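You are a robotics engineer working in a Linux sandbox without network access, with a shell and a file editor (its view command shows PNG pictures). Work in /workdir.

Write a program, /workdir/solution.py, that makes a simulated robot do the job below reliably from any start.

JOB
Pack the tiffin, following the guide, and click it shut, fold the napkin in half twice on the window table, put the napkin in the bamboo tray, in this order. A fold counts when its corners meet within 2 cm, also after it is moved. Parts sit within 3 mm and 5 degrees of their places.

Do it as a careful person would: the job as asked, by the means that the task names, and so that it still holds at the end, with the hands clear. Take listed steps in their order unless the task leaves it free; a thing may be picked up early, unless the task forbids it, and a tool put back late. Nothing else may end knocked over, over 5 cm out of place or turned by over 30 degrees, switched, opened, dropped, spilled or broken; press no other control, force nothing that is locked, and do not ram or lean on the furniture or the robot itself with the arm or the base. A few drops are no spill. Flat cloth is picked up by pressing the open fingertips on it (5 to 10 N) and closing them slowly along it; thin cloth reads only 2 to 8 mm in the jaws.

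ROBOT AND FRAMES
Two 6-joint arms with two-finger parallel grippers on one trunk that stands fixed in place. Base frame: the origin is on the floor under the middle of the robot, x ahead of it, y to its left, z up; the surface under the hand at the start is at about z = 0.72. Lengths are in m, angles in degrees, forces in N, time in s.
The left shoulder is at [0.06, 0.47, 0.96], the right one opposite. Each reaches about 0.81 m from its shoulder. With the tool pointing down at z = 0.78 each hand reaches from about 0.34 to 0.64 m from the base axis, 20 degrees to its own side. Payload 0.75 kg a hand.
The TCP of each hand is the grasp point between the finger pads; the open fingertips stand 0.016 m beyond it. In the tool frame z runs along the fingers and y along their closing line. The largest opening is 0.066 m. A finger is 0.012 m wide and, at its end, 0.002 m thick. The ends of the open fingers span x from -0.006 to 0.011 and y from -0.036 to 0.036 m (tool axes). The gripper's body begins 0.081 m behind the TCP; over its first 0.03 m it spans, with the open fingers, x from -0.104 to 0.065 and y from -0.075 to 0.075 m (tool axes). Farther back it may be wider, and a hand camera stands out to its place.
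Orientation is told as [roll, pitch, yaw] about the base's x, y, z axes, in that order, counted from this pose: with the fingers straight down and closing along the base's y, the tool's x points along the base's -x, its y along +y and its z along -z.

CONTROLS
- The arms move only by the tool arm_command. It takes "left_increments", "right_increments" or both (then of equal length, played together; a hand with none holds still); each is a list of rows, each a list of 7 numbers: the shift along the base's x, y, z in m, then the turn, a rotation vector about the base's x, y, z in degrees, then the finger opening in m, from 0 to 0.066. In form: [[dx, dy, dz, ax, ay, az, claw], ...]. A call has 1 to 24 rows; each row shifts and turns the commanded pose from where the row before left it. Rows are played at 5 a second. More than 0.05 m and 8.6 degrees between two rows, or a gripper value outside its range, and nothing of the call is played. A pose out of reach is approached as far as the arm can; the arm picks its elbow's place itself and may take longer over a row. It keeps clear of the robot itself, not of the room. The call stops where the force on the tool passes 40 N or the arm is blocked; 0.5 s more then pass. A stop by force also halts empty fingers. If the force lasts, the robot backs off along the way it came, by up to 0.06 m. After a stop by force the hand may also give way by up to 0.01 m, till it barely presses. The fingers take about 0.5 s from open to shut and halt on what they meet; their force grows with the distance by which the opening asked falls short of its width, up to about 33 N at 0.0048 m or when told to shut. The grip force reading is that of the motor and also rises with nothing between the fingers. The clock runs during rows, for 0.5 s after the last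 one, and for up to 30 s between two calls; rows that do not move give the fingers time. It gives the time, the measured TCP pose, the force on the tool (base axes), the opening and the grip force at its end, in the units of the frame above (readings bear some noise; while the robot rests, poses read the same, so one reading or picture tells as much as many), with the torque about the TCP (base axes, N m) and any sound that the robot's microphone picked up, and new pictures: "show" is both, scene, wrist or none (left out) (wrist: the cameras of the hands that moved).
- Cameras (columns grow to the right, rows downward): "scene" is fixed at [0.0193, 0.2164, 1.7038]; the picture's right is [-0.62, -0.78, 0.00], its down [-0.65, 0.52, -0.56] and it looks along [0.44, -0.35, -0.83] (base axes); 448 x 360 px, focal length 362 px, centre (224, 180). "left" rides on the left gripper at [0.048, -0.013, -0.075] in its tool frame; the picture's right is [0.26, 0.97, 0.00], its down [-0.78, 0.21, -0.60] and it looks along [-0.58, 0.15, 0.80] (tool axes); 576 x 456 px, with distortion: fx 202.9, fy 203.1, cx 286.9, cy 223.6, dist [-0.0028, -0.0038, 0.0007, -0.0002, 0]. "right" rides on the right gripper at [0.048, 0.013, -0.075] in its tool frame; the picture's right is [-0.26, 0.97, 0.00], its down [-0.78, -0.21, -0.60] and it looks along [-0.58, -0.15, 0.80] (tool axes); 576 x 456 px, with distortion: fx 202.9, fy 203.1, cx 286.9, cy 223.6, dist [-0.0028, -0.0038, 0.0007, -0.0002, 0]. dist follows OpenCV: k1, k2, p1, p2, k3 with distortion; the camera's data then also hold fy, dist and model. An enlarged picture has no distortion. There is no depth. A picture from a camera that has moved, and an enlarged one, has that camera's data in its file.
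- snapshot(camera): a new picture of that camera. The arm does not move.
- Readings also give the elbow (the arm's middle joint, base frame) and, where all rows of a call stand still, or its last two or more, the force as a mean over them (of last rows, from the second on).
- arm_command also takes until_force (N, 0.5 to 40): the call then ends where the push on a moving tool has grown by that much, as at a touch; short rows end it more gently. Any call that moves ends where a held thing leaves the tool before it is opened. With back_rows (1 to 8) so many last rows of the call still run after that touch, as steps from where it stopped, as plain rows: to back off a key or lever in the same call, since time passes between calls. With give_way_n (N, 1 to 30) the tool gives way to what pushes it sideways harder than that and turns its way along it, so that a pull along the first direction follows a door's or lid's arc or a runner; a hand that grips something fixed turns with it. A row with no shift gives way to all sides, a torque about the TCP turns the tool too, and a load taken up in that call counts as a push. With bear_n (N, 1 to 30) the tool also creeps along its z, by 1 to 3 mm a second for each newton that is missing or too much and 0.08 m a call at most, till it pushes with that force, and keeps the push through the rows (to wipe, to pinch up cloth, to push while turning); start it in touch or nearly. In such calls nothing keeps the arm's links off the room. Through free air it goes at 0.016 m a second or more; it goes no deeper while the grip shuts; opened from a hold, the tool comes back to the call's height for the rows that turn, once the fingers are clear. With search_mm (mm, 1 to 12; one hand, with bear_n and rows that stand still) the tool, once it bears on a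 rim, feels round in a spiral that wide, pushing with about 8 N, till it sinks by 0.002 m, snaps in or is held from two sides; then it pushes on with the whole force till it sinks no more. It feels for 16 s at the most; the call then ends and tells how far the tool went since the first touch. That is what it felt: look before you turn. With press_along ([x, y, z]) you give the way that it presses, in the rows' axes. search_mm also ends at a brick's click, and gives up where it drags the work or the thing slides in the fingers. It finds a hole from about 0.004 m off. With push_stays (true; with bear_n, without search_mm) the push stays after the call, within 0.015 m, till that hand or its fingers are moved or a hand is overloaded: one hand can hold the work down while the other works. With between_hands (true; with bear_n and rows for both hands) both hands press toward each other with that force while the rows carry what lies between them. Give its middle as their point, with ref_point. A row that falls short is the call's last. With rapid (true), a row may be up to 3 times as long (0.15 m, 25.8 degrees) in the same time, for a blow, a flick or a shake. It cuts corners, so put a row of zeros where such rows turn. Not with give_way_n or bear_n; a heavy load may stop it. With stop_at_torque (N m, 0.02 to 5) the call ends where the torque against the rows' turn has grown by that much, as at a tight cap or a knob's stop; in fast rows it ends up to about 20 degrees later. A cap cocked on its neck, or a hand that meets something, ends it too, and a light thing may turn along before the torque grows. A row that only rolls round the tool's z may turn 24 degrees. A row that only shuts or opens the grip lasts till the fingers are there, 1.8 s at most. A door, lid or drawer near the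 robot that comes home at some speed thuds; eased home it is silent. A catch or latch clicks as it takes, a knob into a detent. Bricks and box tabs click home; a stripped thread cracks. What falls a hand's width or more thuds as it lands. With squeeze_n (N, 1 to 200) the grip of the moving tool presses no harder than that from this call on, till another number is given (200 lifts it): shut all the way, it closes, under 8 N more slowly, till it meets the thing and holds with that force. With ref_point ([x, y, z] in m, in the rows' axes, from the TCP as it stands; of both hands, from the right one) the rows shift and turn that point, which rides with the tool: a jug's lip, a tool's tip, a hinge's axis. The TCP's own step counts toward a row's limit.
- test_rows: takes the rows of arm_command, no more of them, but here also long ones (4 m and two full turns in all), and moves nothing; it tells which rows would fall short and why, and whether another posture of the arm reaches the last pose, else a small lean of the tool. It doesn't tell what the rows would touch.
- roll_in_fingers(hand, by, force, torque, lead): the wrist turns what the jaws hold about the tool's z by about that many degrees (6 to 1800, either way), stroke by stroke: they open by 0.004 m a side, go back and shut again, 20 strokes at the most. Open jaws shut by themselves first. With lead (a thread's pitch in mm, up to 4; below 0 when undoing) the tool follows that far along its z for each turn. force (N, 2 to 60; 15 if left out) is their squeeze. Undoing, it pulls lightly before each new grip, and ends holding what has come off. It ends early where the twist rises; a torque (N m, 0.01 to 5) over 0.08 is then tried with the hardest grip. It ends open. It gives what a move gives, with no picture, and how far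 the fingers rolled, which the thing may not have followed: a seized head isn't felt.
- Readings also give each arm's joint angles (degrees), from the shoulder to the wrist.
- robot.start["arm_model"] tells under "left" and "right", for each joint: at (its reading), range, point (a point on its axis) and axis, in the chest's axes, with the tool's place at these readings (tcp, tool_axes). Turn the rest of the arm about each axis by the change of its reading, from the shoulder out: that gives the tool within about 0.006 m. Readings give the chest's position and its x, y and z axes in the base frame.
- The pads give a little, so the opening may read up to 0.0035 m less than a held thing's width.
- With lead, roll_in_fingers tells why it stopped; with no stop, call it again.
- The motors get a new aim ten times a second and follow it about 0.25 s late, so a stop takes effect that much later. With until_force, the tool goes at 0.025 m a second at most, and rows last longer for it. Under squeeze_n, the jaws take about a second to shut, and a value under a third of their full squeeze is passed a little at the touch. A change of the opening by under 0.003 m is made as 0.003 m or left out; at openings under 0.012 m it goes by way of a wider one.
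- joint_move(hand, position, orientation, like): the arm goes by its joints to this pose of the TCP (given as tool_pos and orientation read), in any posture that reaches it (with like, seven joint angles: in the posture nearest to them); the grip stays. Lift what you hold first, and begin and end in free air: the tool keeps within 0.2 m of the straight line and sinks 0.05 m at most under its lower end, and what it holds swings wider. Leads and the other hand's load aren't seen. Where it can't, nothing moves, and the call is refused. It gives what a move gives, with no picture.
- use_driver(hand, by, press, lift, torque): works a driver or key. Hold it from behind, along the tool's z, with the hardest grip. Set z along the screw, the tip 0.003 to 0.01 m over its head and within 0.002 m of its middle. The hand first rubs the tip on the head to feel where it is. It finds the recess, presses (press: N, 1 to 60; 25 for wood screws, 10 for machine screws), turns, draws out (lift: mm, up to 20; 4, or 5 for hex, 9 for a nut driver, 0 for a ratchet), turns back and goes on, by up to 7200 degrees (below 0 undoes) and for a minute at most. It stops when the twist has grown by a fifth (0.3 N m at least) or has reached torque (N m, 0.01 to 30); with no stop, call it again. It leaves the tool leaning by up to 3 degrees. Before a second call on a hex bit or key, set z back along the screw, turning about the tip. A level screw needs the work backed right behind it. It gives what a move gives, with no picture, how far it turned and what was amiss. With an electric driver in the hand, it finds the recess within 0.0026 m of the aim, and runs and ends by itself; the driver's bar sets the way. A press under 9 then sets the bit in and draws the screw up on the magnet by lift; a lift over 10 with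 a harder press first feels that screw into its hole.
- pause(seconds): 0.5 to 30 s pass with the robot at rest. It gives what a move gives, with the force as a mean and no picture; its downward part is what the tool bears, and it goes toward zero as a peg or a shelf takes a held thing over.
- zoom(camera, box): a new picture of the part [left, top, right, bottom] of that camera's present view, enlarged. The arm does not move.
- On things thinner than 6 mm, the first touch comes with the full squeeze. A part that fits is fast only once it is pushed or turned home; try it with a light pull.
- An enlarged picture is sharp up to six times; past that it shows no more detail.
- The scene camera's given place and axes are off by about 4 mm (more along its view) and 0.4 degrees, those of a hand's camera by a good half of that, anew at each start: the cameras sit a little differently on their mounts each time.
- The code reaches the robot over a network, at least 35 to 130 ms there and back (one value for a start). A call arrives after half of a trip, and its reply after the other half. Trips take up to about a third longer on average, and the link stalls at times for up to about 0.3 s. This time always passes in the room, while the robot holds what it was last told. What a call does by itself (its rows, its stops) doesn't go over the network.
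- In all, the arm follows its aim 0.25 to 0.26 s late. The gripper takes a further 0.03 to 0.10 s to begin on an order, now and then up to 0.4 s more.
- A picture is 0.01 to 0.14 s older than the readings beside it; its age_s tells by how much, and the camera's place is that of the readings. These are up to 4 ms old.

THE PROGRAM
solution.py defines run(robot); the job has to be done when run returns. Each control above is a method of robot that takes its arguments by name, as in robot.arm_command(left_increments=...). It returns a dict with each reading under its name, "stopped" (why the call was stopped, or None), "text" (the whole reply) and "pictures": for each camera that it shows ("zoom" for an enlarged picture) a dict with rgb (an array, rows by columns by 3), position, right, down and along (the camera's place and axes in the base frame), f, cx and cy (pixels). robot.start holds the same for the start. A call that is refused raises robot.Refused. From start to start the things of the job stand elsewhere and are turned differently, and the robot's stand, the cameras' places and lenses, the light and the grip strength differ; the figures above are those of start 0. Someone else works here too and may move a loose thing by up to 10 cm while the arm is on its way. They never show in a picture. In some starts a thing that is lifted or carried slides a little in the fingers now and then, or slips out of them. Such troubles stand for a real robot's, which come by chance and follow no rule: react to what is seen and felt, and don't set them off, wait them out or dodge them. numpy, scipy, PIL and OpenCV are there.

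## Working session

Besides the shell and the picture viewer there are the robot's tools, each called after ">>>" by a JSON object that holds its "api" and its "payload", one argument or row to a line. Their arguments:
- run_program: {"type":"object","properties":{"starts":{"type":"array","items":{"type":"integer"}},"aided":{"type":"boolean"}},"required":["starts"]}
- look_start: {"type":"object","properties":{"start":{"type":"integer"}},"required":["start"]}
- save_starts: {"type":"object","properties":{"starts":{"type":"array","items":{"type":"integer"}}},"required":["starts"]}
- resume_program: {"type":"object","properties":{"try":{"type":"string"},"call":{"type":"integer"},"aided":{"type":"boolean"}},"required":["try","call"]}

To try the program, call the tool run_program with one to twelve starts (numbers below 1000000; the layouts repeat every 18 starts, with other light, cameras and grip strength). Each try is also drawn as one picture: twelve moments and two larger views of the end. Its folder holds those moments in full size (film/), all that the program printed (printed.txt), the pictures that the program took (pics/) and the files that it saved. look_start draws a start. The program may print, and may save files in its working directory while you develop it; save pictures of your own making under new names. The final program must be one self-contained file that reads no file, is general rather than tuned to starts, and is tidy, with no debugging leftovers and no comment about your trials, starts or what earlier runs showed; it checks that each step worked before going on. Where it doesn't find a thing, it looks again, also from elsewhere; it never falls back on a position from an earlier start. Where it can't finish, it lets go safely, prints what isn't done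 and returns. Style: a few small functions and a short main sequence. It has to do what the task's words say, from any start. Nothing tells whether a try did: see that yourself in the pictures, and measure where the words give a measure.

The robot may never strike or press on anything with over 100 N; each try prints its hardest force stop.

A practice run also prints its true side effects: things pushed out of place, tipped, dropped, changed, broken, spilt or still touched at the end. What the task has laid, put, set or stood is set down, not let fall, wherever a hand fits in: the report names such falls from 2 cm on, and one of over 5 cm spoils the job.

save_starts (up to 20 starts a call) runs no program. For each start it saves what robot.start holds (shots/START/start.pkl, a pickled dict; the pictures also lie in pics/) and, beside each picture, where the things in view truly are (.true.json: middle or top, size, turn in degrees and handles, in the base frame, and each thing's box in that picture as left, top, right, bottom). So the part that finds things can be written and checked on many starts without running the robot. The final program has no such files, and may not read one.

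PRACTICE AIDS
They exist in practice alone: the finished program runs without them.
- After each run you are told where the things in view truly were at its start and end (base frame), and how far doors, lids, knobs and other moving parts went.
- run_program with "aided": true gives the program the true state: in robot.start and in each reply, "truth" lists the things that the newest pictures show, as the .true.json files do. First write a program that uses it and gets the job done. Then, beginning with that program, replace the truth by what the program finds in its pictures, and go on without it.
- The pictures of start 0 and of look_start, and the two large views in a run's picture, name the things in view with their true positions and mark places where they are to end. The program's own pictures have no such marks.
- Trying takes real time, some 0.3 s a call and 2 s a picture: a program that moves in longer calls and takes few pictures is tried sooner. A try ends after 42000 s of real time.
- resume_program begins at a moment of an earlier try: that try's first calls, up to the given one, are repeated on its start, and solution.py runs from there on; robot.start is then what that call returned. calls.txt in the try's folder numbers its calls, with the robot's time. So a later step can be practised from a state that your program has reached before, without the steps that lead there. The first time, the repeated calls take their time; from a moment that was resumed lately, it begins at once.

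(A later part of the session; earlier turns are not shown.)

```bash
cd /workdir && cat t_common.py t_h.py t55.py t60.py t63.py build.sh; cat from.txt var.txt 2>/dev/null
```

```text
import pickle, os
np.set_printoptions(suppress=True,precision=3,linewidth=200)
NAME={'laddoo sweet':'laddoo','roti roll':'roti','red tiffin tin':'red tin','green tiffin tin':'green tin','yellow rice tin':'yellow tin','tiffin lid':'lid','bamboo tray':'tray'}
D=np.radians
class Dev:
    def __init__(s,robot,state=None):
        s.robot=robot; s.T=[]; s.log=[]; s.last=''
        if hasattr(robot,'arm_command'):
            inner=robot.arm_command
            def logged(**o):
                r=inner(**o); odd=[l for l in r['text'].split('\n') if l.strip() and not l.startswith(('left_','right_','chest','t:','heard: snap','left joints allow','right joints allow','stops so far'))]
                if odd and odd[0][:25]!=s.last: print('  !! t=%.1f'%r['t'],[l[:110] for l in odd])
                s.last=odd[0][:25] if odd else s.last
                return r
            robot.arm_command=logged
        if state:
            st=pickle.load(open(state,'rb')); now=robot.start; robot.start=dict(now,arm_model=st['model']); s.T=st['T']; s.board=st['board']
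        s.R,s.L=Arm(robot,'right'),Arm(robot,'left'); s.note(robot.start)
        if state: s.R.offsets,s.R.mount=st['R']; s.L.offsets,s.L.mount=st['L']; s.R.opening=st.get('opening',OPEN)
    def note(s,r):
        new=r.get('truth',[]); s.T=[o for o in s.T if o['name'] not in [n['name'] for n in new]]+new
    def look(s,arm=None,tag=''):
        arm=arm or s.R; r=s.robot.snapshot(camera=arm.side); s.note(r); s.log.append(dict(tag=tag,side=arm.side,q=arm.q.copy(),width=arm.width,pic=r['pictures'][arm.side],truth=r.get('truth'))); return View(r['pictures'][arm.side],arm)
    def scene(s,P=None,half=0.1):
        if P is None: r=s.robot.snapshot(camera='scene')
        else:
            s.sv=v=View(s.robot.snapshot(camera='scene')['pictures']['scene']) if not hasattr(s,'sv') else s.sv; u=v.project(np.array(P)); h=half*v.f/np.linalg.norm(v.pos-P)
            r=s.robot.zoom(camera='scene',box=[max(0,u[0]-h*1.25),max(0,u[1]-h),min(448,u[0]+h*1.25),min(360,u[1]+h)])
        s.note(r); return r
    def true(s,name): return [o for o in s.T if name in (NAME.get(o['name']),o['name']) and o['name']!='tray']
    def show(s,name): print('   truth',name,[(o['centre'],o.get('yaw'),o.get('tilt')) for o in s.true(name)])
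    def thing(s,o):
        tb=s.true('blue board')[0]; k=NAME[o['name']]
        p=on_board(s.board,(at(o['centre'],0)-at(tb['centre'],0))@turn(D(tb['yaw']+90)*UP)); p[2]=o['foot_top_z'][0]+SHAPES[k].height
        return Thing(k,p,D(o['yaw']+90))
    def calib(s):
        R=s.R; b=find_board(View(s.robot.start['pictures']['scene'])); V=[]
        for dx,dy,z,yaw,lean,w in [(0.02,0.17,0.98,0,-15,.066),(0.02,-0.12,0.98,0,-15,.04),(-0.03,-0.12,0.92,-70,0,.066),(-0.03,-0.02,0.92,-100,0,.04),(-0.05,0.05,0.92,80,0,.066),(0.02,0.2,0.9,20,0,.04)]:
            R.opening=w; R.move(at(b[:2]+[dx,dy],z),hand_pose(D(yaw),D(lean),D(yaw))); V.append(s.look(tag='survey'))
        s.board,n,e=calibrate(V,b); s.V=V; print('calib',n,round(e,2))
    def st(s,tag='',arm=None):
        A=arm or s.R; r=A.reply; print(tag,'pos',(A.pos*1e3).round(1),'tilt',np.degrees(A.rot[:2,2]).round(1),'F',A.force,'w',A.width,'gf',r[A.side+'_grip_force'],r['stopped'],[l for l in r['text'].split('\n') if not l.startswith(('left','right','chest','t:'))])
    def save(s):
        pickle.dump(dict(model=s.robot.start['arm_model'],T=s.T,board=s.board if hasattr(s,'board') else None,R=(s.R.offsets,s.R.mount),L=(s.L.offsets,s.L.mount),log=s.log,opening=s.R.opening),open('state.pkl','wb'))
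def corners(d):
    return np.array(d.true('napkin')[0]['own_corners'])
def nap(d,tag=''):
    if not d.true('napkin'): return
    o=d.true('napkin')[0]; print('   nap',tag,(np.array(o['own_corners'])*1e3).round().astype(int).tolist(),o['top_z'],o['lies_open'])
def calibL(d):
    L,R=d.L,d.R; V=list(d.V)
    for x,y,z,yaw in [(0.36,0.0,0.9,-90),(0.36,0.04,0.92,40)]:
        R.move(*R.reaching(np.array([x,y,z]),hand_pose(D(yaw)))); V.append(d.look(R,tag='right'))
    R.move(np.array([.3,-.42,.95]),hand_pose(0))
    for x,y,z,yaw,lean,w in [(0.36,0.02,0.96,-90,0,.066),(0.45,0.06,0.9,-120,0,.04),(0.33,-0.06,0.92,-50,15,.066),(0.33,0.08,0.95,0,0,.04),(0.38,0.12,0.86,70,0,.066)]:
        L.opening=w; L.move(np.array([x,y,z]),hand_pose(D(yaw),D(lean),D(yaw))); V.append(d.look(L,tag='left'))
    d.board,n,e=calibrate(V,d.board); print('calibL',n,round(e,2))
def mine(d,p):
    tb=d.true('blue board')[0]; p=np.array(p,float)
    return on_board(d.board,(p-at(tb['centre'],0))@turn(D(tb['yaw']+90)*UP))

def P(x,y,z): return np.array([x,y,z],float)
X,Y=P(1,0,0),P(0,1,0)
def shot(d,tag,pic=True):
    if pic: d.scene(P(.38,-.05,.75),.25)
    nap(d,tag); print('     L',(d.L.tip*1e3).round(),d.L.width,'R',(d.R.tip*1e3).round(),d.R.width,d.L.reply['stopped'] or d.R.reply['stopped'] or '')
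def hook(d):
    def look(arm):
        v=d.look(arm); nap(d); return v
    globals()['look']=look
DRY=bool(os.environ.get('DRY'))
def hooks(d):
    L,R=d.L,d.R; d.ims=[]; d.stage=1; m=lambda v:str((np.array(v)*1e3).round().astype(int).tolist()).replace(' ',''); p=lambda *a:print(*a,end=' ')
    def add(im,tag):
        im=cv2.resize(im[...,::-1].clip(0,255).astype(np.uint8),(280,224)); cv2.putText(im,tag,(3,14),0,.5,(255,0,0),2); d.ims.append(im); n=(len(d.ims)+4)//5
        cv2.imwrite('m.png',np.vstack([np.hstack((d.ims+[d.ims[0]*0]*5)[5*i:5*i+5]) for i in range(n)]))
    def cam(A,tag): add(d.look(A,tag).rgb[20:360,75:500],tag)
    def pic(tag,h=.12): add(d.scene(at(corners(d).mean(0),.74),h)['pictures']['zoom']['rgb'],tag)
    def mx(): c=corners(d); return round(1e3*max(np.linalg.norm(u-q) for u in c for q in c))
    def pairs(way):
        c=corners(d); B=np.array([heading(way),heading(way+np.pi/2)]); i=np.argsort(c@heading(way)); a,b=sorted(i[:2]),sorted(i[2:]); d.order=(a,b)
        return m([B@(c[a[1]]-c[a[0]]),B@(c[b[1]]-c[b[0]])])
    def four(way):
        c=corners(d); B=np.array([heading(way),heading(way+np.pi/2),UP]); a,b=getattr(d,'order',([0,3],[1,2])); return m((c[a]-c[b].mean(0))@B.T)
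    def dbg(tag,*a):
        if DRY:
            if tag in('face','back','far','set','up','folded','mishap','passed','laid','stowed'): print(tag,*['%s %s q%s l%d'%(A.side[0],m(A.tip),np.degrees(A.q).round().astype(int),np.degrees(np.arccos(-A.rot[2,2]))) for A in (L,R)],a if tag=='mishap' else '')
            return
        if tag=='survey': return p('box',*([m(a[0].middle[:2]),round(np.degrees(a[0].angle))] if d.stage!=2 else []),m(a[0].sides))
        if tag=='hover': return np.linalg.norm(list(a[0].values()))>.008 and p('hov',m([v[:2] for v in a[0].values()]))
        if tag=='pressed': return p(''.join('%s%+.0f'%(A.side[0],v*1e3) for A,v in a[0].items()))
        if tag=='shut': return p('w',*['%.1f'%(A.width*1e3) for A in a[0]])
        if tag=='level': return 0 and p('~'+''.join('%s%+.1f/%+.1f'%(A.side[0],np.degrees(v),np.degrees(A.rot[2,1]-v)) for A,v in zip(*a)))
        if tag=='pinched':
            for A in (L,R):
                view=d.look(A,tag); x,y=(wrap(stripes(view,A.tip+s*.04*a[0],a[0],.021)-s*(.04+.016),CHECKS) for s in(-1,1)); p('<%s%+.0f,%.0f>'%(A.side[0],(x+y)/2*1e3,(.032+y-x)*1e3))
            return
        if tag=='see': return (cam(a[1],a[0]),p(a[0],'M%d'%mx())) if len(a)>1 else None
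        if tag=='hang': d.look(L); c=corners(d); return p('hang',m([c[1,2]-c[2,2],c[0,2]-c[3,2]]))
        if tag=='table': return p('table',m(a[0][1]),'%.1f %.0f'%(np.degrees(a[1]),a[2]))
        if tag=='slid': return p('slid',m(a[0][:2]))
        if tag=='face': cam(L,tag); c=corners(d); return p('face %.1f'%(L.width*1e3),'M%d'%mx() if d.stage>2 else m([(L.tip-mine(d,u))@L.rot[:,2] for u in c if gap(u,L.tip)<.08]))
        if tag=='passed': cam(R,tag); return p('passed %.1f'%(R.width*1e3),'M%d'%mx())
        if tag=='laid': cam(R,tag); return p('laid M%d'%mx())
        if tag=='stowed': d.look(R); pic('tray',.16); return print('TRAY',four(a[0]),'MAX',mx(),m((np.array(d.true('napkin')[0]['centre'])-d.true('bamboo tray')[0]['centre'])),d.true('napkin')[0]['lies_open'],'t=%.0f'%R.reply['t'])
        if tag=='back': return p('back',pairs(a[1]))
        if tag=='drawn': return p('d%+.0f'%(a[0]*1e3))
        if tag=='hung': return add(d.scene(at(L.tip,.78)-.02*X,.12)['pictures']['zoom']['rgb'],tag)
        if tag=='end': return p('end',m(a[0]))
        if tag=='far': add(d.log[-1]['pic']['rgb'][20:360,75:500],tag); c=corners(d); d.k=c[:,2].argsort()[:2]; d.c=c[d.k].mean(0); return p('Rw %.1f'%(R.width*1e3),'far',m(a[0][:2]),round(np.degrees(a[1])))
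        if tag=='set': cam(L,tag); return p('moved',m((corners(d)[d.k].mean(0)-d.c)[:2]),'b%.0f'%np.degrees(-L.rot[:,2]@heading(a[1])),'set',four(a[1]))
        if tag=='up': a[0] is L and cam(L,tag); return a[0] is L and p('up',four(a[1]))
        if tag=='folded': d.stage=3; cam(L,tag); return print('\n  F2',four(a[1]),'MAX',mx(),'seen',m([(a[2]-a[0])@heading(a[1]+x) for x in(0,np.pi/2)]))
        if tag=='raised': cam(R,tag); return p('w%.1f'%(R.width*1e3),*([four(np.pi/2)] if d.stage==3 else []))
        if tag=='entry':
            t=mine(d,d.true('bamboo tray')[0]['centre']); return gap(t,a[0].pos)>.01 and p('TRAYMOVED',m(t-a[0].pos))
        if tag=='mishap':
            pic(tag,.2); print('MISHAP',a[0]); d.mishaps=getattr(d,'mishaps',0)+1
            if d.mishaps>globals().get('RETRIES',0): raise Trouble('stop')
            return
        if tag=='left':
            d.look(R if d.stage==3 else L)
            if d.stage==1: pic('fold1',.18); print('\n  F1',pairs(a[0]+np.pi/2))
            d.stage+=1
    def look(arm): return d.look(arm)
    globals().update(DEBUG=dbg,look=look)
    if DRY:
        y=float(os.environ.get('YAW',0)); bx=lambda p,s,a:Box(p,np.array(s),a,turn(a*UP).T[:2]); d.boxes=[bx(P(*eval(os.environ.get('AT','.4,.07')),.72),(.26,.26),y),bx(P(.417,.01,.72),(.13,.26),FIRST_WAY+y/3),bx(P(.365,.195,.72),(.13,.13),D(111))]
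        class Fake:
            def __init__(s,*a): pass
            def box(s,n): return d.boxes.pop(0)
            def recentre(s,b): return b.middle
        def srv(arm,guess,near=0,inner=survey):
            b=d.boxes[0]; print('survey',m(guess),m(b.middle),round(np.degrees(near))); return inner(arm,b.middle,near)
        globals().update(survey=srv,Cloth=Fake,stripes=lambda *a:0,hem=lambda *a:0,weave=lambda v,p,w:w,table_edge=lambda arm:(arm.move(*arm.reaching(P(.38,.28,.9),hand_pose(0))),(P(.45,float(os.environ.get('Y',.3)),TABLE_Z),0))[1])
def resumed(robot,folder):
    import glob
    VAR=eval(open('/workdir/var.txt').read()); k=int(open('/workdir/k.txt').read()); open('/workdir/k.txt','w').write(str(k+1)); V=VAR[k%len(VAR)]; globals().update(V)
    r=robot.snapshot(camera='scene'); f='/workdir/runs/%s/state.pkl'%globals().get('FROM',folder)
    d=Dev(robot,f); d.note(r); hooks(d)
    for A in (d.L,d.R): A.opening=A.width*(A.width>.005)
    return d
def run(robot):
    d=Dev(robot); L,R=d.L,d.R; hooks(d)
    try:
        park(L)
        if DRY: park(R); near=float(os.environ.get('NEAR',.21)); bench=Bench(R,P(near+.22,-.47,0)); bench.things=[Thing('tray',P(*eval(os.environ.get('TRAY','.36,-.28')),.749),0)]; globals().update(inspect=lambda b,t:look_down(b,t.pos,.8))
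        else:
            bench,views=take_stock(R); calibrate_both(L,bench,views); d.board=bench.board; near=bench.board[0]-TABLE_EDGE; print('near %.3f'%near,end=' ')
        stow_napkin(L,bench,fold_napkin(L,R,near),near)
        for A in (L,R): retire(A)
    except Trouble as e: print('TROUBLE',e)
    finally: d.save()
def run(robot):
    d=resumed(robot,open('/workdir/from.txt').read().strip()); L,R=d.L,d.R; d.stage=3
    try:
        park(R); d.scene(); bench=Bench(R,d.board); bench.things=[d.thing(d.true('bamboo tray')[0])]
        box,_=survey(L,at(mine(d,d.true('napkin')[0]['centre']),TABLE_Z),D(115))
        stow_napkin(L,bench,box,d.board[0]-TABLE_EDGE)
    except Trouble as e: print('TROUBLE',e)
def run(robot):
    d=resumed(robot,open('/workdir/from.txt').read().strip()); L,R=d.L,d.R; d.stage=2
    try:
        view=d.look(L); globals()['overhang']=lambda *a:find_corner(view,at(L.tip,TABLE_Z),D(-87),-1)
        second_fold(L,R,None,d.board[0]-TABLE_EDGE)
    except Trouble as e: print('TROUBLE',e)
    finally: d.save()
#!/bin/bash
# usage: build.sh [tail]   (default: src/90_main.py)
cd /workdir; cat src/[1-8]*.py > lib.py; cat lib.py ${1:-src/90_main.py} > solution.py; python3 -m py_compile solution.py
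129_start18
[dict()]
```

```bash
cd /workdir && grep -n "def hem_poses" -A 45 old/70_napkin_K.py; grep -n "^LIFT\|^LOOKS\|^SHORT\|^APART\|^OVERHANG" old/70_napkin_K.py; for s in 3 5 11 18 23 26; do echo "== $s"; cat runs/129_start$s/printed.txt | grep -v '!!' | tr '\n' ' ' | sed 's/.*table/table/' | cut -c1-620; echo; done; cat runs/149_start18/printed.txt
```

```text
411:def hem_poses(left, right, tip, way, lean):
412-    """Both hands' poses on the taut hem, the left fingertips at tip: leant apart, and backward as far as the reach allows."""
413-    rots = [leaning(-lean, way) @ hand_pose(way + np.pi / 2, side, way + np.pi / 2) for side in APART]
414-    return {left: left.reaching(tip, rots[0], way),
415-            right: right.reaching(tip - (SPAN + 0.01) * heading(way + np.pi / 2) + 0.003 * UP, rots[1], way + np.pi)}
416-
417-
418-def lay_over(left, right, way):
419-    """Lift the held hem, which draws the far end nearer, and lay it on that end; give that corner and the way."""
420-    def through(*places):
421-        sweep({arm: [hem_poses(left, right, at(point, TABLE_Z + height), way, lean)[arm] for point, height, lean in places]
422-               for arm in (left, right)}, 0.015)
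423-
424-    start = left.tip
425-    through((start, 0.04, 0.1))
426-    way, top = way - 0.15, start + 0.1 * heading(way + np.pi - 0.25)
427-    through((0.5 * (start + top), 0.1, 0.4), (top, 0.17, 0.6), (top, 0.17, 0.6), (top + 0.02 * heading(way), 0.125, 0.4))
428-    far = beside(top, way, 0.135, -INSET)
429-    for ahead, height in ((0.04, 0.1), (0.055, 0.08), (0.07, 0.065), (None, None)):
430-        if ahead is None:
431-            raise Mishap("the napkin's far corner is not in sight")
432-        through((top + ahead * heading(way), height, LOOK_LEAN))
433-        with suppress(Mishap):
434-            far, way = find_corner(look(left), far, way, 1)
435-            break
436-    DEBUG("far", far, way)
437-    spot = beside(far, way, -SHORT, INSET - WIDE)
438-    through((spot - 0.03 * heading(way), 0.05, BACK), (spot - 0.006 * heading(way), 0.02, BACK))
439-    settle(hem_poses(left, right, spot + SET_Z * UP, way, BACK), 0.002)
440-    DEBUG("set", left, way)
441-    return far, way
442-
443-
444-def slip_out(arms, way):
445-    """Open a little and withdraw forward, so that the standing hem falls that way."""
446-    for opening, ahead, rise in OUT:
447-        for arm in arms:
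448-            arm.opening = opening
449-        sweep({arm: [arm.reaching(arm.tip + ahead * heading(way) + rise * UP, arm.rot, way)] for arm in arms}, 0.005)
450-
451-
452-def smooth(arm, spot, way):
453-    """Hold the cloth down with one fingertip while the other strokes the standing hem flat."""
454-    arm.opening = 0.012
455-    press_on({arm: arm.reaching(spot, hand_pose(way + np.pi / 2, 0.06, way), way)}, LIGHT_PRESS, tilt=None)
456-    widths = np.arange(0.018, 0.061, 0.006)
12:OVERHANG, STUB, INSET, SPAN = 0.02, 0.016, 0.014, 0.08    # the held corner: past the table, in the jaws, from its edge, from the other hand
13:SHORT, WIDE = 0.022, 0.003                     # how far before its mark, and how far outward, that corner is let go
15:APART, SET_Z, BACK, LOOK_LEAN = (-0.27, 0.52), 0.007, 0.36, 0.2
== 3
near 0.219 box [437,93] -5 [257,259] l+1r+2 w 2.2 1.9 <l+1,34> <r-1,32> hang [-1,-7]    F1 [[1,-4],[-2,0]] w1.9 Rw 1.5 far [440,166] -67 moved [0,-13] b19 set [[-32,16,14],[-30,13,15]] up [[-13,9,13],[-2,6,11]]    F2 [[4,-2,0],[8,2,-1]] MAX 9 seen [15,-7] box [134,130] turned [[-1,5,1],[7,4,-1]] box [372,6] 180 [134,131] w2.2 [[1,6,1],[8,4,-1]] TRAY [[0,10,2],[5,4,1]] MAX 10 [-55,64,-4] t=378 

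== 5
near 0.220 box [377,102] -7 [258,256] l-2r+0 w 3.0 2.2 <l-0,34> <r-1,34> hang [-3,-6]    F1 [[0,0],[0,5]] w8.2 Rw 8.2 far [425,163] -68 moved [-3,-3] b19 set [[-21,14,16],[-19,12,18]] up [[3,11,2],[5,9,2]]    F2 [[4,11,2],[6,9,2]] MAX 14 seen [2,9] box [139,129] turned [[2,14,2],[5,10,2]] box [374,7] 180 [139,129] w3.8 [[0,14,2],[4,10,2]] TRAY [[-5,19,0],[0,12,1]] MAX 22 [-61,65,-5] t=384 

== 11
near 0.212 box [440,129] -5 [260,260] l+2r-1 w 2.1 1.9 <l-0,31> <r-1,32> hang [-3,-9]    F1 [[0,-2],[-2,2]] w2.2 Rw 2.2 far [437,190] -56 moved [-1,0] b19 set [[-22,11,12],[-17,8,17]] up [[5,4,8],[16,-1,-1]]    F2 [[11,5,5],[18,2,-1]] MAX 19 seen [33,0] box [137,130] turned [[9,3,6],[14,-7,-1]] box [356,7] 148 [139,130] w2.2 [[9,3,5],[14,-6,-1]] TRAY [[0,9,8],[6,2,2]] MAX 13 [-46,74,-2] t=378 

== 18
near 0.211 box [424,63] -18 [255,259] l-3r+1 l+2 w 1.7 1.7 <l+1,33> <r-0,32> hang [-1,-10]    F1 [[-4,-8],[-4,10]] w2.0 Rw 2.0 far [438,179] -56 moved [-2,-2] b19 set [[-23,12,13],[-20,7,17]] up [[-4,8,7],[25,-5,0]]    F2 [[18,7,2],[34,-5,-1]] MAX 37 seen [34,2] box [136,130] turned [[12,12,1],[33,1,-1]] box [373,2] 182 [135,139] w1.7 [[-2,18,2],[33,-3,0]] TRAY [[-11,28,1],[26,-4,18]] MAX 52 [-51,82,0] t=389 

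== 23
near 0.220 box [377,104] -7 [258,256] l-4r+3 l+2r-2 w 2.4 2.0 <l+4,35> <r-1,33> hang [-1,-12]    F1 [[-3,-8],[-4,3]] w2.0 Rw 2.0 far [435,180] -55 moved [1,4] b20 set [[-21,3,10],[-19,-4,15]] up [[-3,-7,16],[15,-16,6]]    F2 [[8,-9,8],[18,-16,0]] MAX 24 seen [14,1] box [135,131] turned [[6,-8,8],[16,-16,0]] box [376,3] 180 [136,132] hov [[8,0]] w1.6 [[-4,0,6],[16,-15,-1]] TRAY [[-17,15,1],[7,-18,18]] MAX 43 [-50,85,0] t=395 

== 26
near 0.216 box [408,97] 1 [254,258] l-3r+0 l+2 w 3.2 2.2 <l+1,33> <r-1,34> hang [-1,-6]    F1 [[3,-1],[-1,0]] w1.8 Rw 1.8 far [431,166] -69 moved [-2,-2] b19 set [[-20,16,18],[-17,11,19]] up [[2,9,0],[5,5,1]]    F2 [[1,10,0],[5,5,1]] MAX 10 seen [-4,14] box [135,130] turned [[-1,13,-1],[4,6,1]] box [375,3] 181 [138,131] w2.0 [[-19,18,-1],[4,6,1]] TRAY [[-28,31,0],[4,7,2]] MAX 42 [-66,65,-4] t=406 

face 2.0 [5,10] back [[-7,-4],[1,10]] end -12 w0.0 end 1 w8.6 Rw 8.6 far [421,153] -53 moved [2,-3] b20 set [[-21,1,11],[-19,-4,16]] up [[10,-4,12],[19,-13,3]] TROUBLE the napkin's edge is not in sight
```

```bash
cd /workdir && python3 - <<'E'
s=open('src/70_napkin.py').read()
s=s.replace("OVERHANG, STUB, INSET, SPAN = 0.02, 0.016, 0.014, 0.08 ","OVERHANG, STUB, INSET, SPAN = 0.025, 0.021, 0.014, 0.08 ")
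s=s.replace("np.array([0.40, 0.0, 0.94]), 0.008,","np.array([0.40, 0.0, 0.94]), 0.003,")
s=s.replace("(0.1, 0.16, 0.7), (0.11, 0.125, 0.7), (0.095, 0.115, 0.55))","(0.095, 0.16, 0.7), (0.115, 0.125, 0.7), (0.11, 0.095, 0.6))")
s=s.replace("LOOKS = ((0.07, 0.015, 0.11, 0.3), (0.065, 0.03, 0.105, 0.15), (0.05, 0.04, 0.1, 0.15))","LOOKS = ((0.075, 0.01, 0.062, 0.25), (0.06, 0.02, 0.05, 0.15), (0.045, 0.03, 0.04, 0.15))")
s=s.replace("ARC = ((0.04, 0.09), (0.023, 0.07), (0.008, 0.04))","ARC = ((0.04, 0.028), (0.015, 0.012))")
s=s.replace("STUB + 0.006, INSET)","STUB, INSET)").replace("-STUB - 0.006, -INSET)","-STUB, -INSET)")
open('src/70_napkin.py','w').write(s)
s=open('t_h.py').read()
s=s.replace("'far',m(a[0][:2]),round(np.degrees(a[1])))","'far',m(a[0][:2]),round(np.degrees(a[1])),'d',m([(a[0]-L.tip)@heading(a[1]+x) for x in(0,np.pi/2)]))")
s=s.replace("'MAX',mx(),'seen',m([(a[2]-a[0])@heading(a[1]+x) for x in(0,np.pi/2)]))","'MAX',mx())")
open('t_h.py','w').write(s)
E
sed -i 's/DEBUG("folded", far, way, find_corner(look(left), far, way, 1)\[0\])/DEBUG("folded", far, way)/' src/70_napkin.py
cat t_common.py t_h.py t55.py > t.py; ./build.sh t.py; DRY=1 python3 dry.py 10 | grep -v "hands [012]" | tail -40
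```

```text
survey [410,100,720] [400,70,720] 0
survey [428,16,720] [417,10,720] -160
face l [398,303,722] q[ -7  57 114  83  75 -80] l74 r [309,-330,951] q[ 29 -10 120   0  71  57] l0 
back l [401,165,740] q[ 39  34 105  11  29  60] l13 r [453,-48,834] q[ 46  51  49   4  76 -45] l5 
far l [373,235,782] q[32 36 91  8 72 61] l20 r [294,194,787] q[ 73  63  42 -11  40  54] l35 
set l [406,164,727] q[38 59 60  7 86 69] l25 r [327,120,732] q[66 55 70 -8 19 49] l35 
up l [426,130,756] q[39 63 45  8 95 70] l23 r [344,91,767] q[63 47 79 -2 17 40] l36 
folded l [433,145,808] q[41 36 82  0 60 71] l1 r [346,12,829] q[58 30 99  9 15 26] l36 
survey [337,174,720] [365,195,720] 120
face l [376,302,721] q[ -7  56 118  84  75 -84] l74 r [310,-329,952] q[ 29 -10 119   0  71  57] l0 
passed l [401,0,940] q[ 44  27  83  43  47 -70] l43 r [401,-16,944] q[41 24 90 52 44 99] l47 
laid l [311,330,950] q[ 29 -10 120   0  71  57] l0 r [338,-240,743] q[ 53  46  90 -23  79  65] l40 
stowed l [311,330,950] q[ 29 -10 120   0  71  57] l0 r [337,-202,874] q[ 55  36  80 -22  99  59] l40 
dry ok 292.60000000000014 163
```

```bash
cd /workdir && sed -i 's/pose(0.022 \* share, 0.005/pose(0.015 * share, 0.005/' src/70_napkin.py && cat t_common.py t_h.py t63.py > t.py; ./build.sh t.py
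```

```text
(no output)
```

>>> {"api": "resume_program", "payload": {
  "try": "129_start18",
  "call": 119,
  "aided": true
}}

```text
start 18: the program ran to its end; ended at 304 s after 90 calls; force stops 0; side effects: none; picture: runs/150_start18/film.png
truly, at the start (base frame, m): yellow rice tin middle [0.53, -0.465, 0.752], turned -90.0 degrees; roti roll middle [0.294, -0.465, 0.739], turned 0.0 degrees; roti roll middle [0.437, -0.562, 0.739], turned -176.0 degrees; roti roll middle [0.414, -0.465, 0.739], turned 0.0 degrees; laddoo sweet middle [0.501, -0.255, 0.747], turned -90.0 degrees; laddoo sweet middle [0.496, -0.31, 0.747], turned 172.0 degrees; laddoo sweet middle [0.563, -0.206, 0.747], turned -82.0 degrees; laddoo sweet middle [0.587, -0.339, 0.747], turned 156.0 degrees; red tiffin tin middle [0.335, -0.602, 0.752], turned -90.0 degrees; green tiffin tin middle [0.42, -0.728, 0.755], turned -90.0 degrees; tiffin lid middle [0.52, -0.615, 0.744], turned -90.0 degrees; napkin middle [0.421, 0.065, 0.72], its own corners [[0.334, 0.235, 0.721], [0.253, -0.012, 0.721], [0.502, -0.097, 0.721], [0.582, 0.15, 0.722]], 100% lying open; tray top [0.367, -0.292, 0.733], turned -90.0 degrees; bamboo tray middle [0.367, -0.292, 0.739], turned -90.0 degrees; blue board middle [0.435, -0.49, 0.724], turned -90.0 degrees
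truly, at the end (base frame, m): yellow rice tin middle [0.53, -0.465, 0.752], turned -90.0 degrees; roti roll middle [0.294, -0.465, 0.739], turned 0.0 degrees; roti roll middle [0.437, -0.562, 0.739], turned -176.0 degrees; roti roll middle [0.414, -0.465, 0.739], turned 0.0 degrees; laddoo sweet middle [0.501, -0.255, 0.747], turned -90.0 degrees; laddoo sweet middle [0.496, -0.31, 0.747], turned 172.0 degrees; laddoo sweet middle [0.563, -0.206, 0.747], turned -82.0 degrees; laddoo sweet middle [0.587, -0.339, 0.747], turned 156.0 degrees; red tiffin tin middle [0.335, -0.602, 0.752], turned -90.0 degrees; green tiffin tin middle [0.42, -0.728, 0.755], turned -90.0 degrees; tiffin lid middle [0.52, -0.615, 0.744], turned -90.0 degrees; napkin middle [0.353, 0.152, 0.725], its own corners [[0.43, 0.168, 0.723], [0.443, 0.157, 0.721], [0.449, 0.164, 0.722], [0.428, 0.158, 0.723]], 29% lying open; tray top [0.367, -0.292, 0.733], turned -90.0 degrees; bamboo tray middle [0.367, -0.292, 0.739], turned -90.0 degrees
face 2.0 [8,15] back [[-8,-4],[1,11]] end 14   !! t=265.2 ['right hand out of reach, approached as far as the arm can: row 1 (row 1: joint 2 at its end (1 is at the shoul']
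w1.7 Rw 1.7 far [431,158] -51 d [97,-7] moved [16,-4] b19 set [[-35,-5,16],[-31,-11,20]] up [[-17,-7,1],[-9,-16,1]] 
  F2 [[-16,-8,1],[-9,-16,1]] MAX 22
```

View /workdir/runs/150_start18/m.png

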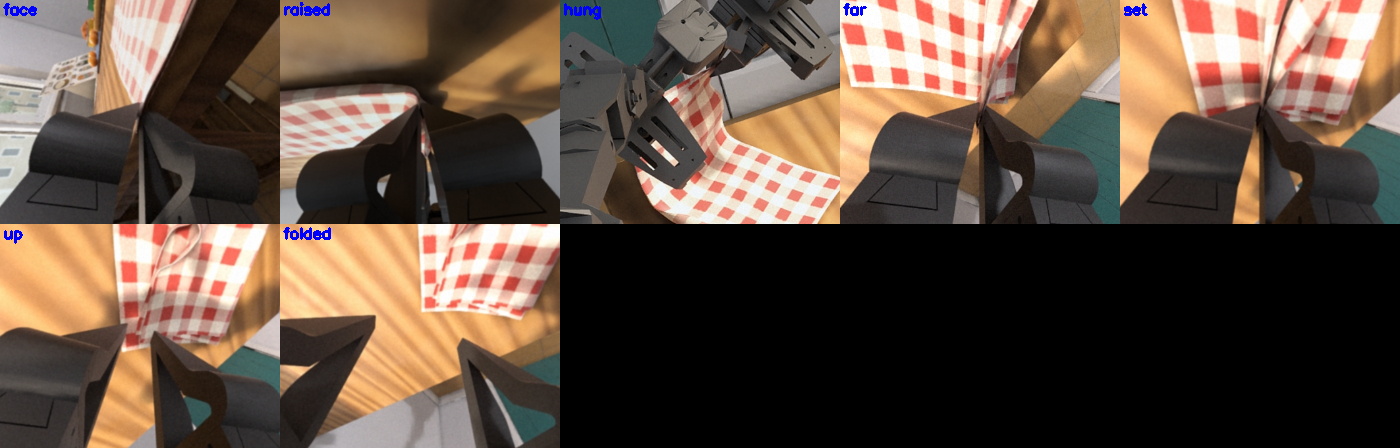

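```bash
cd /workdir && python3 - <<'E'
s=open('src/70_napkin.py').read()
a=s.index("SAG, DR = "); b=s.index("OUT = ((")
s=s[:a]+'''LIFT = ((0, 0.04, 0.1), (0.05, 0.1, 0.4), (0.095, 0.16, 0.7), (0.115, 0.125, 0.7), (0.107, 0.1, 0.6))   # backward, height, lean
LOOKS = ((0.075, 0.005, 0.07, 0.25), (0.06, 0.02, 0.055, 0.15), (0.045, 0.03, 0.04, 0.15))                # the same, and outward
APART, SET_Z, BACK = (-0.27, 0.52), 0.007, 0.36
'''+s[b:]
s=s.replace(" + min(0.003, max(-SAG, 0.003 - 0.2 * (tip[2] - 0.735))) * UP, rots[1]"," + 0.002 * UP, rots[1]")
s=s.replace("heading(way + np.pi - DR)","-heading(way)")
a=s.index("    spot = beside(far, way, -SHORT, INSET - WIDE)"); b=s.index('    DEBUG("set"')
s=s[:a]+'''    through(*[(beside(far, way, SET_Z - SHORT - height, INSET - WIDE), height, 0.25) for height in (0.07, 0.038)])
    with suppress(Mishap):
        far, way = find_corner(look(left), far, way, 1)
        DEBUG("far", far, way)
    settle(hem_poses(left, right, beside(far, way, -SHORT, INSET - WIDE) + SET_Z * UP, way, BACK), 0.002)
'''+s[b:]
open('src/70_napkin.py','w').write(s)
s=open('t_h.py').read()
s=s.replace("return p('Rw %.1f'%(R.width*1e3),'far'","return p('far'")
s=s.replace("        if tag=='hung': return add(d.scene(at(L.tip,.78)-.02*X,.12)['pictures']['zoom']['rgb'],tag)\n","")
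open('t_h.py','w').write(s)
E
grep -n "def inspect" -B2 -A22 src/*.py | cut -d- -f3- ; grep -n "def confirm" -A25 src/50_things.py | cut -d- -f2-; grep -n "def look_down" -A14 src/*.py | cut -d- -f3-
```

```text
src/60_tiffin.py:110:def inspect(bench, tin, *foods):
    """Look straight down on a tin, and see where it and these things in it are."""
    view = look_down(bench, tin.pos, tin.pos[2] + 0.055)
    for thing in (tin, *foods):
        if not bench.confirm(thing, view):
            recover(bench, thing)
    DEBUG("inspect", (tin, *foods))


class Hold:
    """A thing in the fingers, and where it sits in them."""

    def __init__(self, arm, thing):
        self.arm, self.thing, self.grip = arm, thing, GRIPS[thing.kind]
        self.pos, self.rot = (thing.pos - arm.pos) @ arm.rot, arm.rot.T @ thing.rot
        self.pos[1], self.upright = np.sign(self.pos[1]) * self.grip.wall, arm.rot

    def firm(self):
        return self.grip.widths[0] < self.arm.width < self.grip.widths[1]

    def check(self):
        if not self.firm():
            raise Mishap(f"the {self.thing.kind} is not in the fingers")
191:    def confirm(self, thing, view):
        """Find a thing again in a close view, where it was or near there; tell whether it is seen."""
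        guesses = [thing.pos]
        if thing.small and thing.pos[2] < BOARD_Z + 0.03:
            levels = set(self.floor(thing.pos[:2] + ring(0.02, 0, 8)[:, :2], True))
            guesses = [view.ground(view.project(thing.pos), level + thing.shape.height) for level in levels]
        sightings = [Thing(thing.kind, pos, thing.yaw).fit([view], reach=reach) for pos in guesses for reach in (0.003, 0.008)]
        if max(sighting.support for sighting in sightings) < 0.65:
            sightings += [other for other in [self.seek(thing, [view], 0.14)] if other and other.support > 0.7]
        best = max(sightings, key=lambda sighting: sighting.support)
        DEBUG("confirm", thing, best)
        wedged = thing.kind == "roti" and thing.pos[2] > BOARD_Z + 0.03 and best.stain([view]) < 0.045   # its sides hardly show
        seen = best.support > (0.12 if wedged else 0.35)
        if seen:
            self.update(thing, best)
        return seen
src/60_tiffin.py:89:def look_down(bench, point, height, turned=0.0):
    """A view from the hand's camera, set right above a point."""
    arm, yaw = bench.arm, bearing(point - bench.arm.shoulder) + turned
    spot = arm.shoulder + limited(at(point + 0.005 * heading(yaw) - arm.shoulder, 0), 0.62)
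    arm.opening = OPEN
    travel(bench, *arm.reaching(at(spot, height), hand_pose(yaw)))
    return look(arm)


def recover(bench, thing):
    """Look for a thing from above: round where it was, and then all over the board."""
    height = max(other.pos[2] + other.shape.top for other in bench.things) + 0.1
    views = [look_down(bench, thing.pos, height, turned) for turned in (0, 1.2)]
    sighting = bench.seek(thing, views, 0.2)
    if not sighting:
```

```bash
cd /workdir && sed -n 120,190p src/50_things.py; sed -n 100,109p src/60_tiffin.py
```

```text
def candidates(kind, views, plan, floor, most):
    """Things of a kind at the places and turns where the views' edges suit its plan best."""
    shape, scores = SHAPES[kind], []
    field = edge_field(views, plan, floor + shape.height)
    yaws = np.radians({"roti": np.arange(0, 180, 10), "tray": np.arange(-45, 45, 3)}.get(kind, [0]))
    for yaw in yaws:
        local = plan.stencil(np.hypot(*shape.core) + shape.radius + 0.004, yaw)
        along, across = (np.sign(axis) * np.maximum(np.abs(axis) - half, 0) for axis, half in zip(local, shape.core))
        band = np.abs(np.hypot(along, across) - shape.radius) < 0.0017
        twice = 2 * (np.arctan2(across, along) + yaw)
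        scores.append(mean_under(field.real, band * np.cos(twice)) + mean_under(field.imag, band * np.sin(twice)))
    score, turns = np.max(scores, 0), np.argmax(scores, 0)
    peaks = np.argwhere((score == cv2.dilate(score, disc(5))) & (score > 0.15))
    peaks = sorted(map(tuple, peaks), key=lambda peak: -score[peak])[:most]
    return [Thing(kind, at(plan.xy[peak], floor[peak] + shape.height), yaws[turns[peak]]) for peak in peaks]


class Bench:
    """The board and the things on and round it, as last seen; of the stack, only its top and what lies in that."""
    HOLLOW = ("tray", "red tin", "green tin")

    def __init__(self, arm, board):
        self.arm, self.board, self.things, self.hold = arm, board, [], None

    def all(self, kind):
        return [thing for thing in self.things if thing.kind == kind]

    def contents(self, tin):
        return [thing for thing in self.things if thing.small and not tin.small and gap(thing.pos, tin.pos) < 0.05]

    def floor(self, xy, small=False):
        """The height on which a thing would stand at these points; a small one may lie in the tray or a tin."""
        local = (xy - self.board[:2]) @ turn(self.board[2] * UP)[:2, :2]
        level = np.where((np.abs(local) < BOARD_HALF).all(-1), BOARD_Z, TABLE_Z)
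        for thing in self.things:
            if small and thing.kind in self.HOLLOW:
                inside = thing.distance(np.concatenate([xy, 0 * xy[..., :1]], -1)) < -0.012
                level = np.maximum(level, inside * (thing.pos[2] - thing.shape.height + FLOOR))
        return level

    def overlap(self, thing, other):
        if thing.small and other.kind in self.HOLLOW:
            return False
        return other.distance(at(thing.pos, 0)) < min(thing.shape.radius + thing.shape.core[1], TIN_RADIUS) - 0.008

    def search(self, kind, views, centre, half, others, level=None):
        """The things of a kind that these views show near a point, apart from the others; the surest first."""
        plan, shape, found, kept = Plan(centre[:2], half, 0.002), SHAPES[kind], [], []
        floor = self.floor(plan.xy, shape.count > 1) if level is None else np.full(plan.xy.shape[:2], level)
        for thing in candidates(kind, views, plan, floor, 6 + 6 * shape.count):
            if thing.stain(views) < 0.13:
                near = [view for view in views if gap(view.pos, thing.pos) < 1.7 * (view.pos[2] - thing.pos[2])]
                found.append((thing.fit(near or views).support - 3 * max(0, thing.stain(views) - 0.04), thing))
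        DEBUG("search", kind, found)
        for merit, thing in sorted(found, key=lambda entry: -entry[0]):
            if merit > (0.45 if thing.small else 0.2) and not any(self.overlap(thing, other) for other in others + kept):
                kept.append(thing)
        return kept

    def seek(self, thing, views, half):
        """The likeliest sighting of a thing near where it was, or None."""
        others = [other for other in self.things if gap(other.pos, thing.pos) > (0 if thing.small else 0.05)]
        foot = thing.pos[2] - thing.shape.height
        found = self.search(thing.kind, views, thing.pos, half, others, foot if foot > BOARD_Z + 0.02 and not thing.small else None)
        return found[0] if found else None

    def update(self, thing, sighting):
        for food in self.contents(thing):
            food.pos = food.pos + at(sighting.pos - thing.pos, 0)
        thing.pos, thing.rot, thing.support = sighting.pos, turn(sighting.yaw * UP), sighting.support

    height = max(other.pos[2] + other.shape.top for other in bench.things) + 0.1
    views = [look_down(bench, thing.pos, height, turned) for turned in (0, 1.2)]
    sighting = bench.seek(thing, views, 0.2)
    if not sighting:
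        sighting = bench.seek(thing, views + survey_board(bench.arm, bench.board), 0.5)
    if not sighting:
        raise Trouble(f"the {thing.kind} is not to be found")
    bench.update(thing, sighting)
```

```bash
cd /workdir && python3 - <<'E'
s=open('src/70_napkin.py').read()
old='''    arm.move(*pose(0, 0.19, 0), step=0.02)
    DEBUG("entry", tray, look(arm))
    way = wrap(tray.yaw, np.pi / 2) + np.pi / 2
'''
new='''    for _ in range(3):
        place = tray.pos
        arm.move(*pose(0, 0.19, 0), step=0.02)
        if bench.confirm(tray, look(arm)) and gap(place, tray.pos) < 0.03:
            break
    DEBUG("entry", tray)
    way = wrap(tray.yaw, np.pi / 2) + np.pi / 2
'''
assert old in s
s=s.replace(old,new)
open('src/70_napkin.py','w').write(s)
s=open('t_h.py').read()
s=s.replace("return gap(t,a[0].pos)>.01 and p('TRAYMOVED',m(t-a[0].pos))","return p('tray',m((t-a[0].pos)[:2]),'%.2f'%a[0].support)")
open('t_h.py','w').write(s)
E
cat t_common.py t_h.py t55.py > t.py; ./build.sh t.py; DRY=1 python3 dry.py 10 | grep -v "hands [012]" | tail -12 | cut -c1-130; DRY=1 Y=.35 NEAR=.28 TRAY=.31,-.30 python3 dry.py 10 | grep -v "hands [012]" | tail -12 | cut -c1-130
```

```text
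back l [401,165,740] q[ 39  34 105  11  29  60] l13 r [453,-48,834] q[ 46  51  49   4  76 -45] l5 
far l [369,232,790] q[33 35 92  8 73 61] l20 r [289,191,800] q[ 74  62  41 -13  44  55] l34 
far l [390,191,758] q[36 45 79  9 75 64] l20 r [311,150,768] q[ 71  57  58 -16  34  55] l33 
set l [406,164,727] q[38 59 60  7 86 69] l25 r [327,120,731] q[66 55 71 -8 19 49] l35 
up l [426,130,756] q[39 63 45  8 95 70] l23 r [344,89,763] q[63 48 79 -2 17 40] l36 
folded l [433,145,808] q[41 36 82  0 60 71] l1 r [345,10,825] q[58 30 99  9 15 25] l36 
survey [337,174,720] [365,195,720] 120
face l [376,302,721] q[ -7  56 118  84  75 -84] l74 r [309,-329,952] q[ 29 -10 120   0  71  57] l0 
passed l [401,0,940] q[ 44  27  83  43  47 -70] l43 r [401,-16,944] q[41 24 90 52 44 99] l47 
laid l [311,330,950] q[ 29 -10 120   0  71  57] l0 r [338,-240,743] q[ 53  46  90 -24  78  65] l39 
stowed l [311,330,950] q[ 29 -10 120   0  71  57] l0 r [339,-200,874] q[ 55  36  79 -22  98  58] l39 
dry ok 294.00000000000017 165
back l [411,165,739] q[ 38  35 103  11  30  59] l13 r [463,-47,834] q[ 45  53  45   4  78 -46] l5 
far l [378,232,790] q[32 37 89  8 74 61] l20 r [299,191,801] q[ 73  63  39 -12  45  53] l34 
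far l [400,190,758] q[35 47 76  8 77 63] l20 r [321,150,768] q[ 70  58  56 -15  35  53] l33 
set l [416,164,727] q[37 61 56  7 88 68] l25 r [337,120,731] q[65 56 69 -6 19 46] l35 
up l [435,130,755] q[38 63 44  9 93 69] l22 r [354,89,763] q[62 48 78  0 18 38] l36 
folded l [443,145,808] q[40 38 79  0 61 70] l1 r [355,9,825] q[57 31 98 11 15 23] l36 
survey [347,174,720] [365,195,720] 120
face l [396,353,721] q[-15  57 112  75  77 -79] l74 r [309,-329,951] q[ 29 -10 120   0  71  57] l0 
passed l [401,1,940] q[ 44  27  83  43  46 -70] l43 r [400,-15,943] q[41 24 90 53 44 99] l47 
laid l [310,331,950] q[ 28 -10 120   0  71  57] l0 r [288,-260,743] q[ 56  41 103 -22  73  70] l40 
stowed l [310,331,950] q[ 28 -10 120   0  71  57] l0 r [289,-220,874] q[ 59  28  93 -20  94  64] l39 
dry ok 289.40000000000026 160
```

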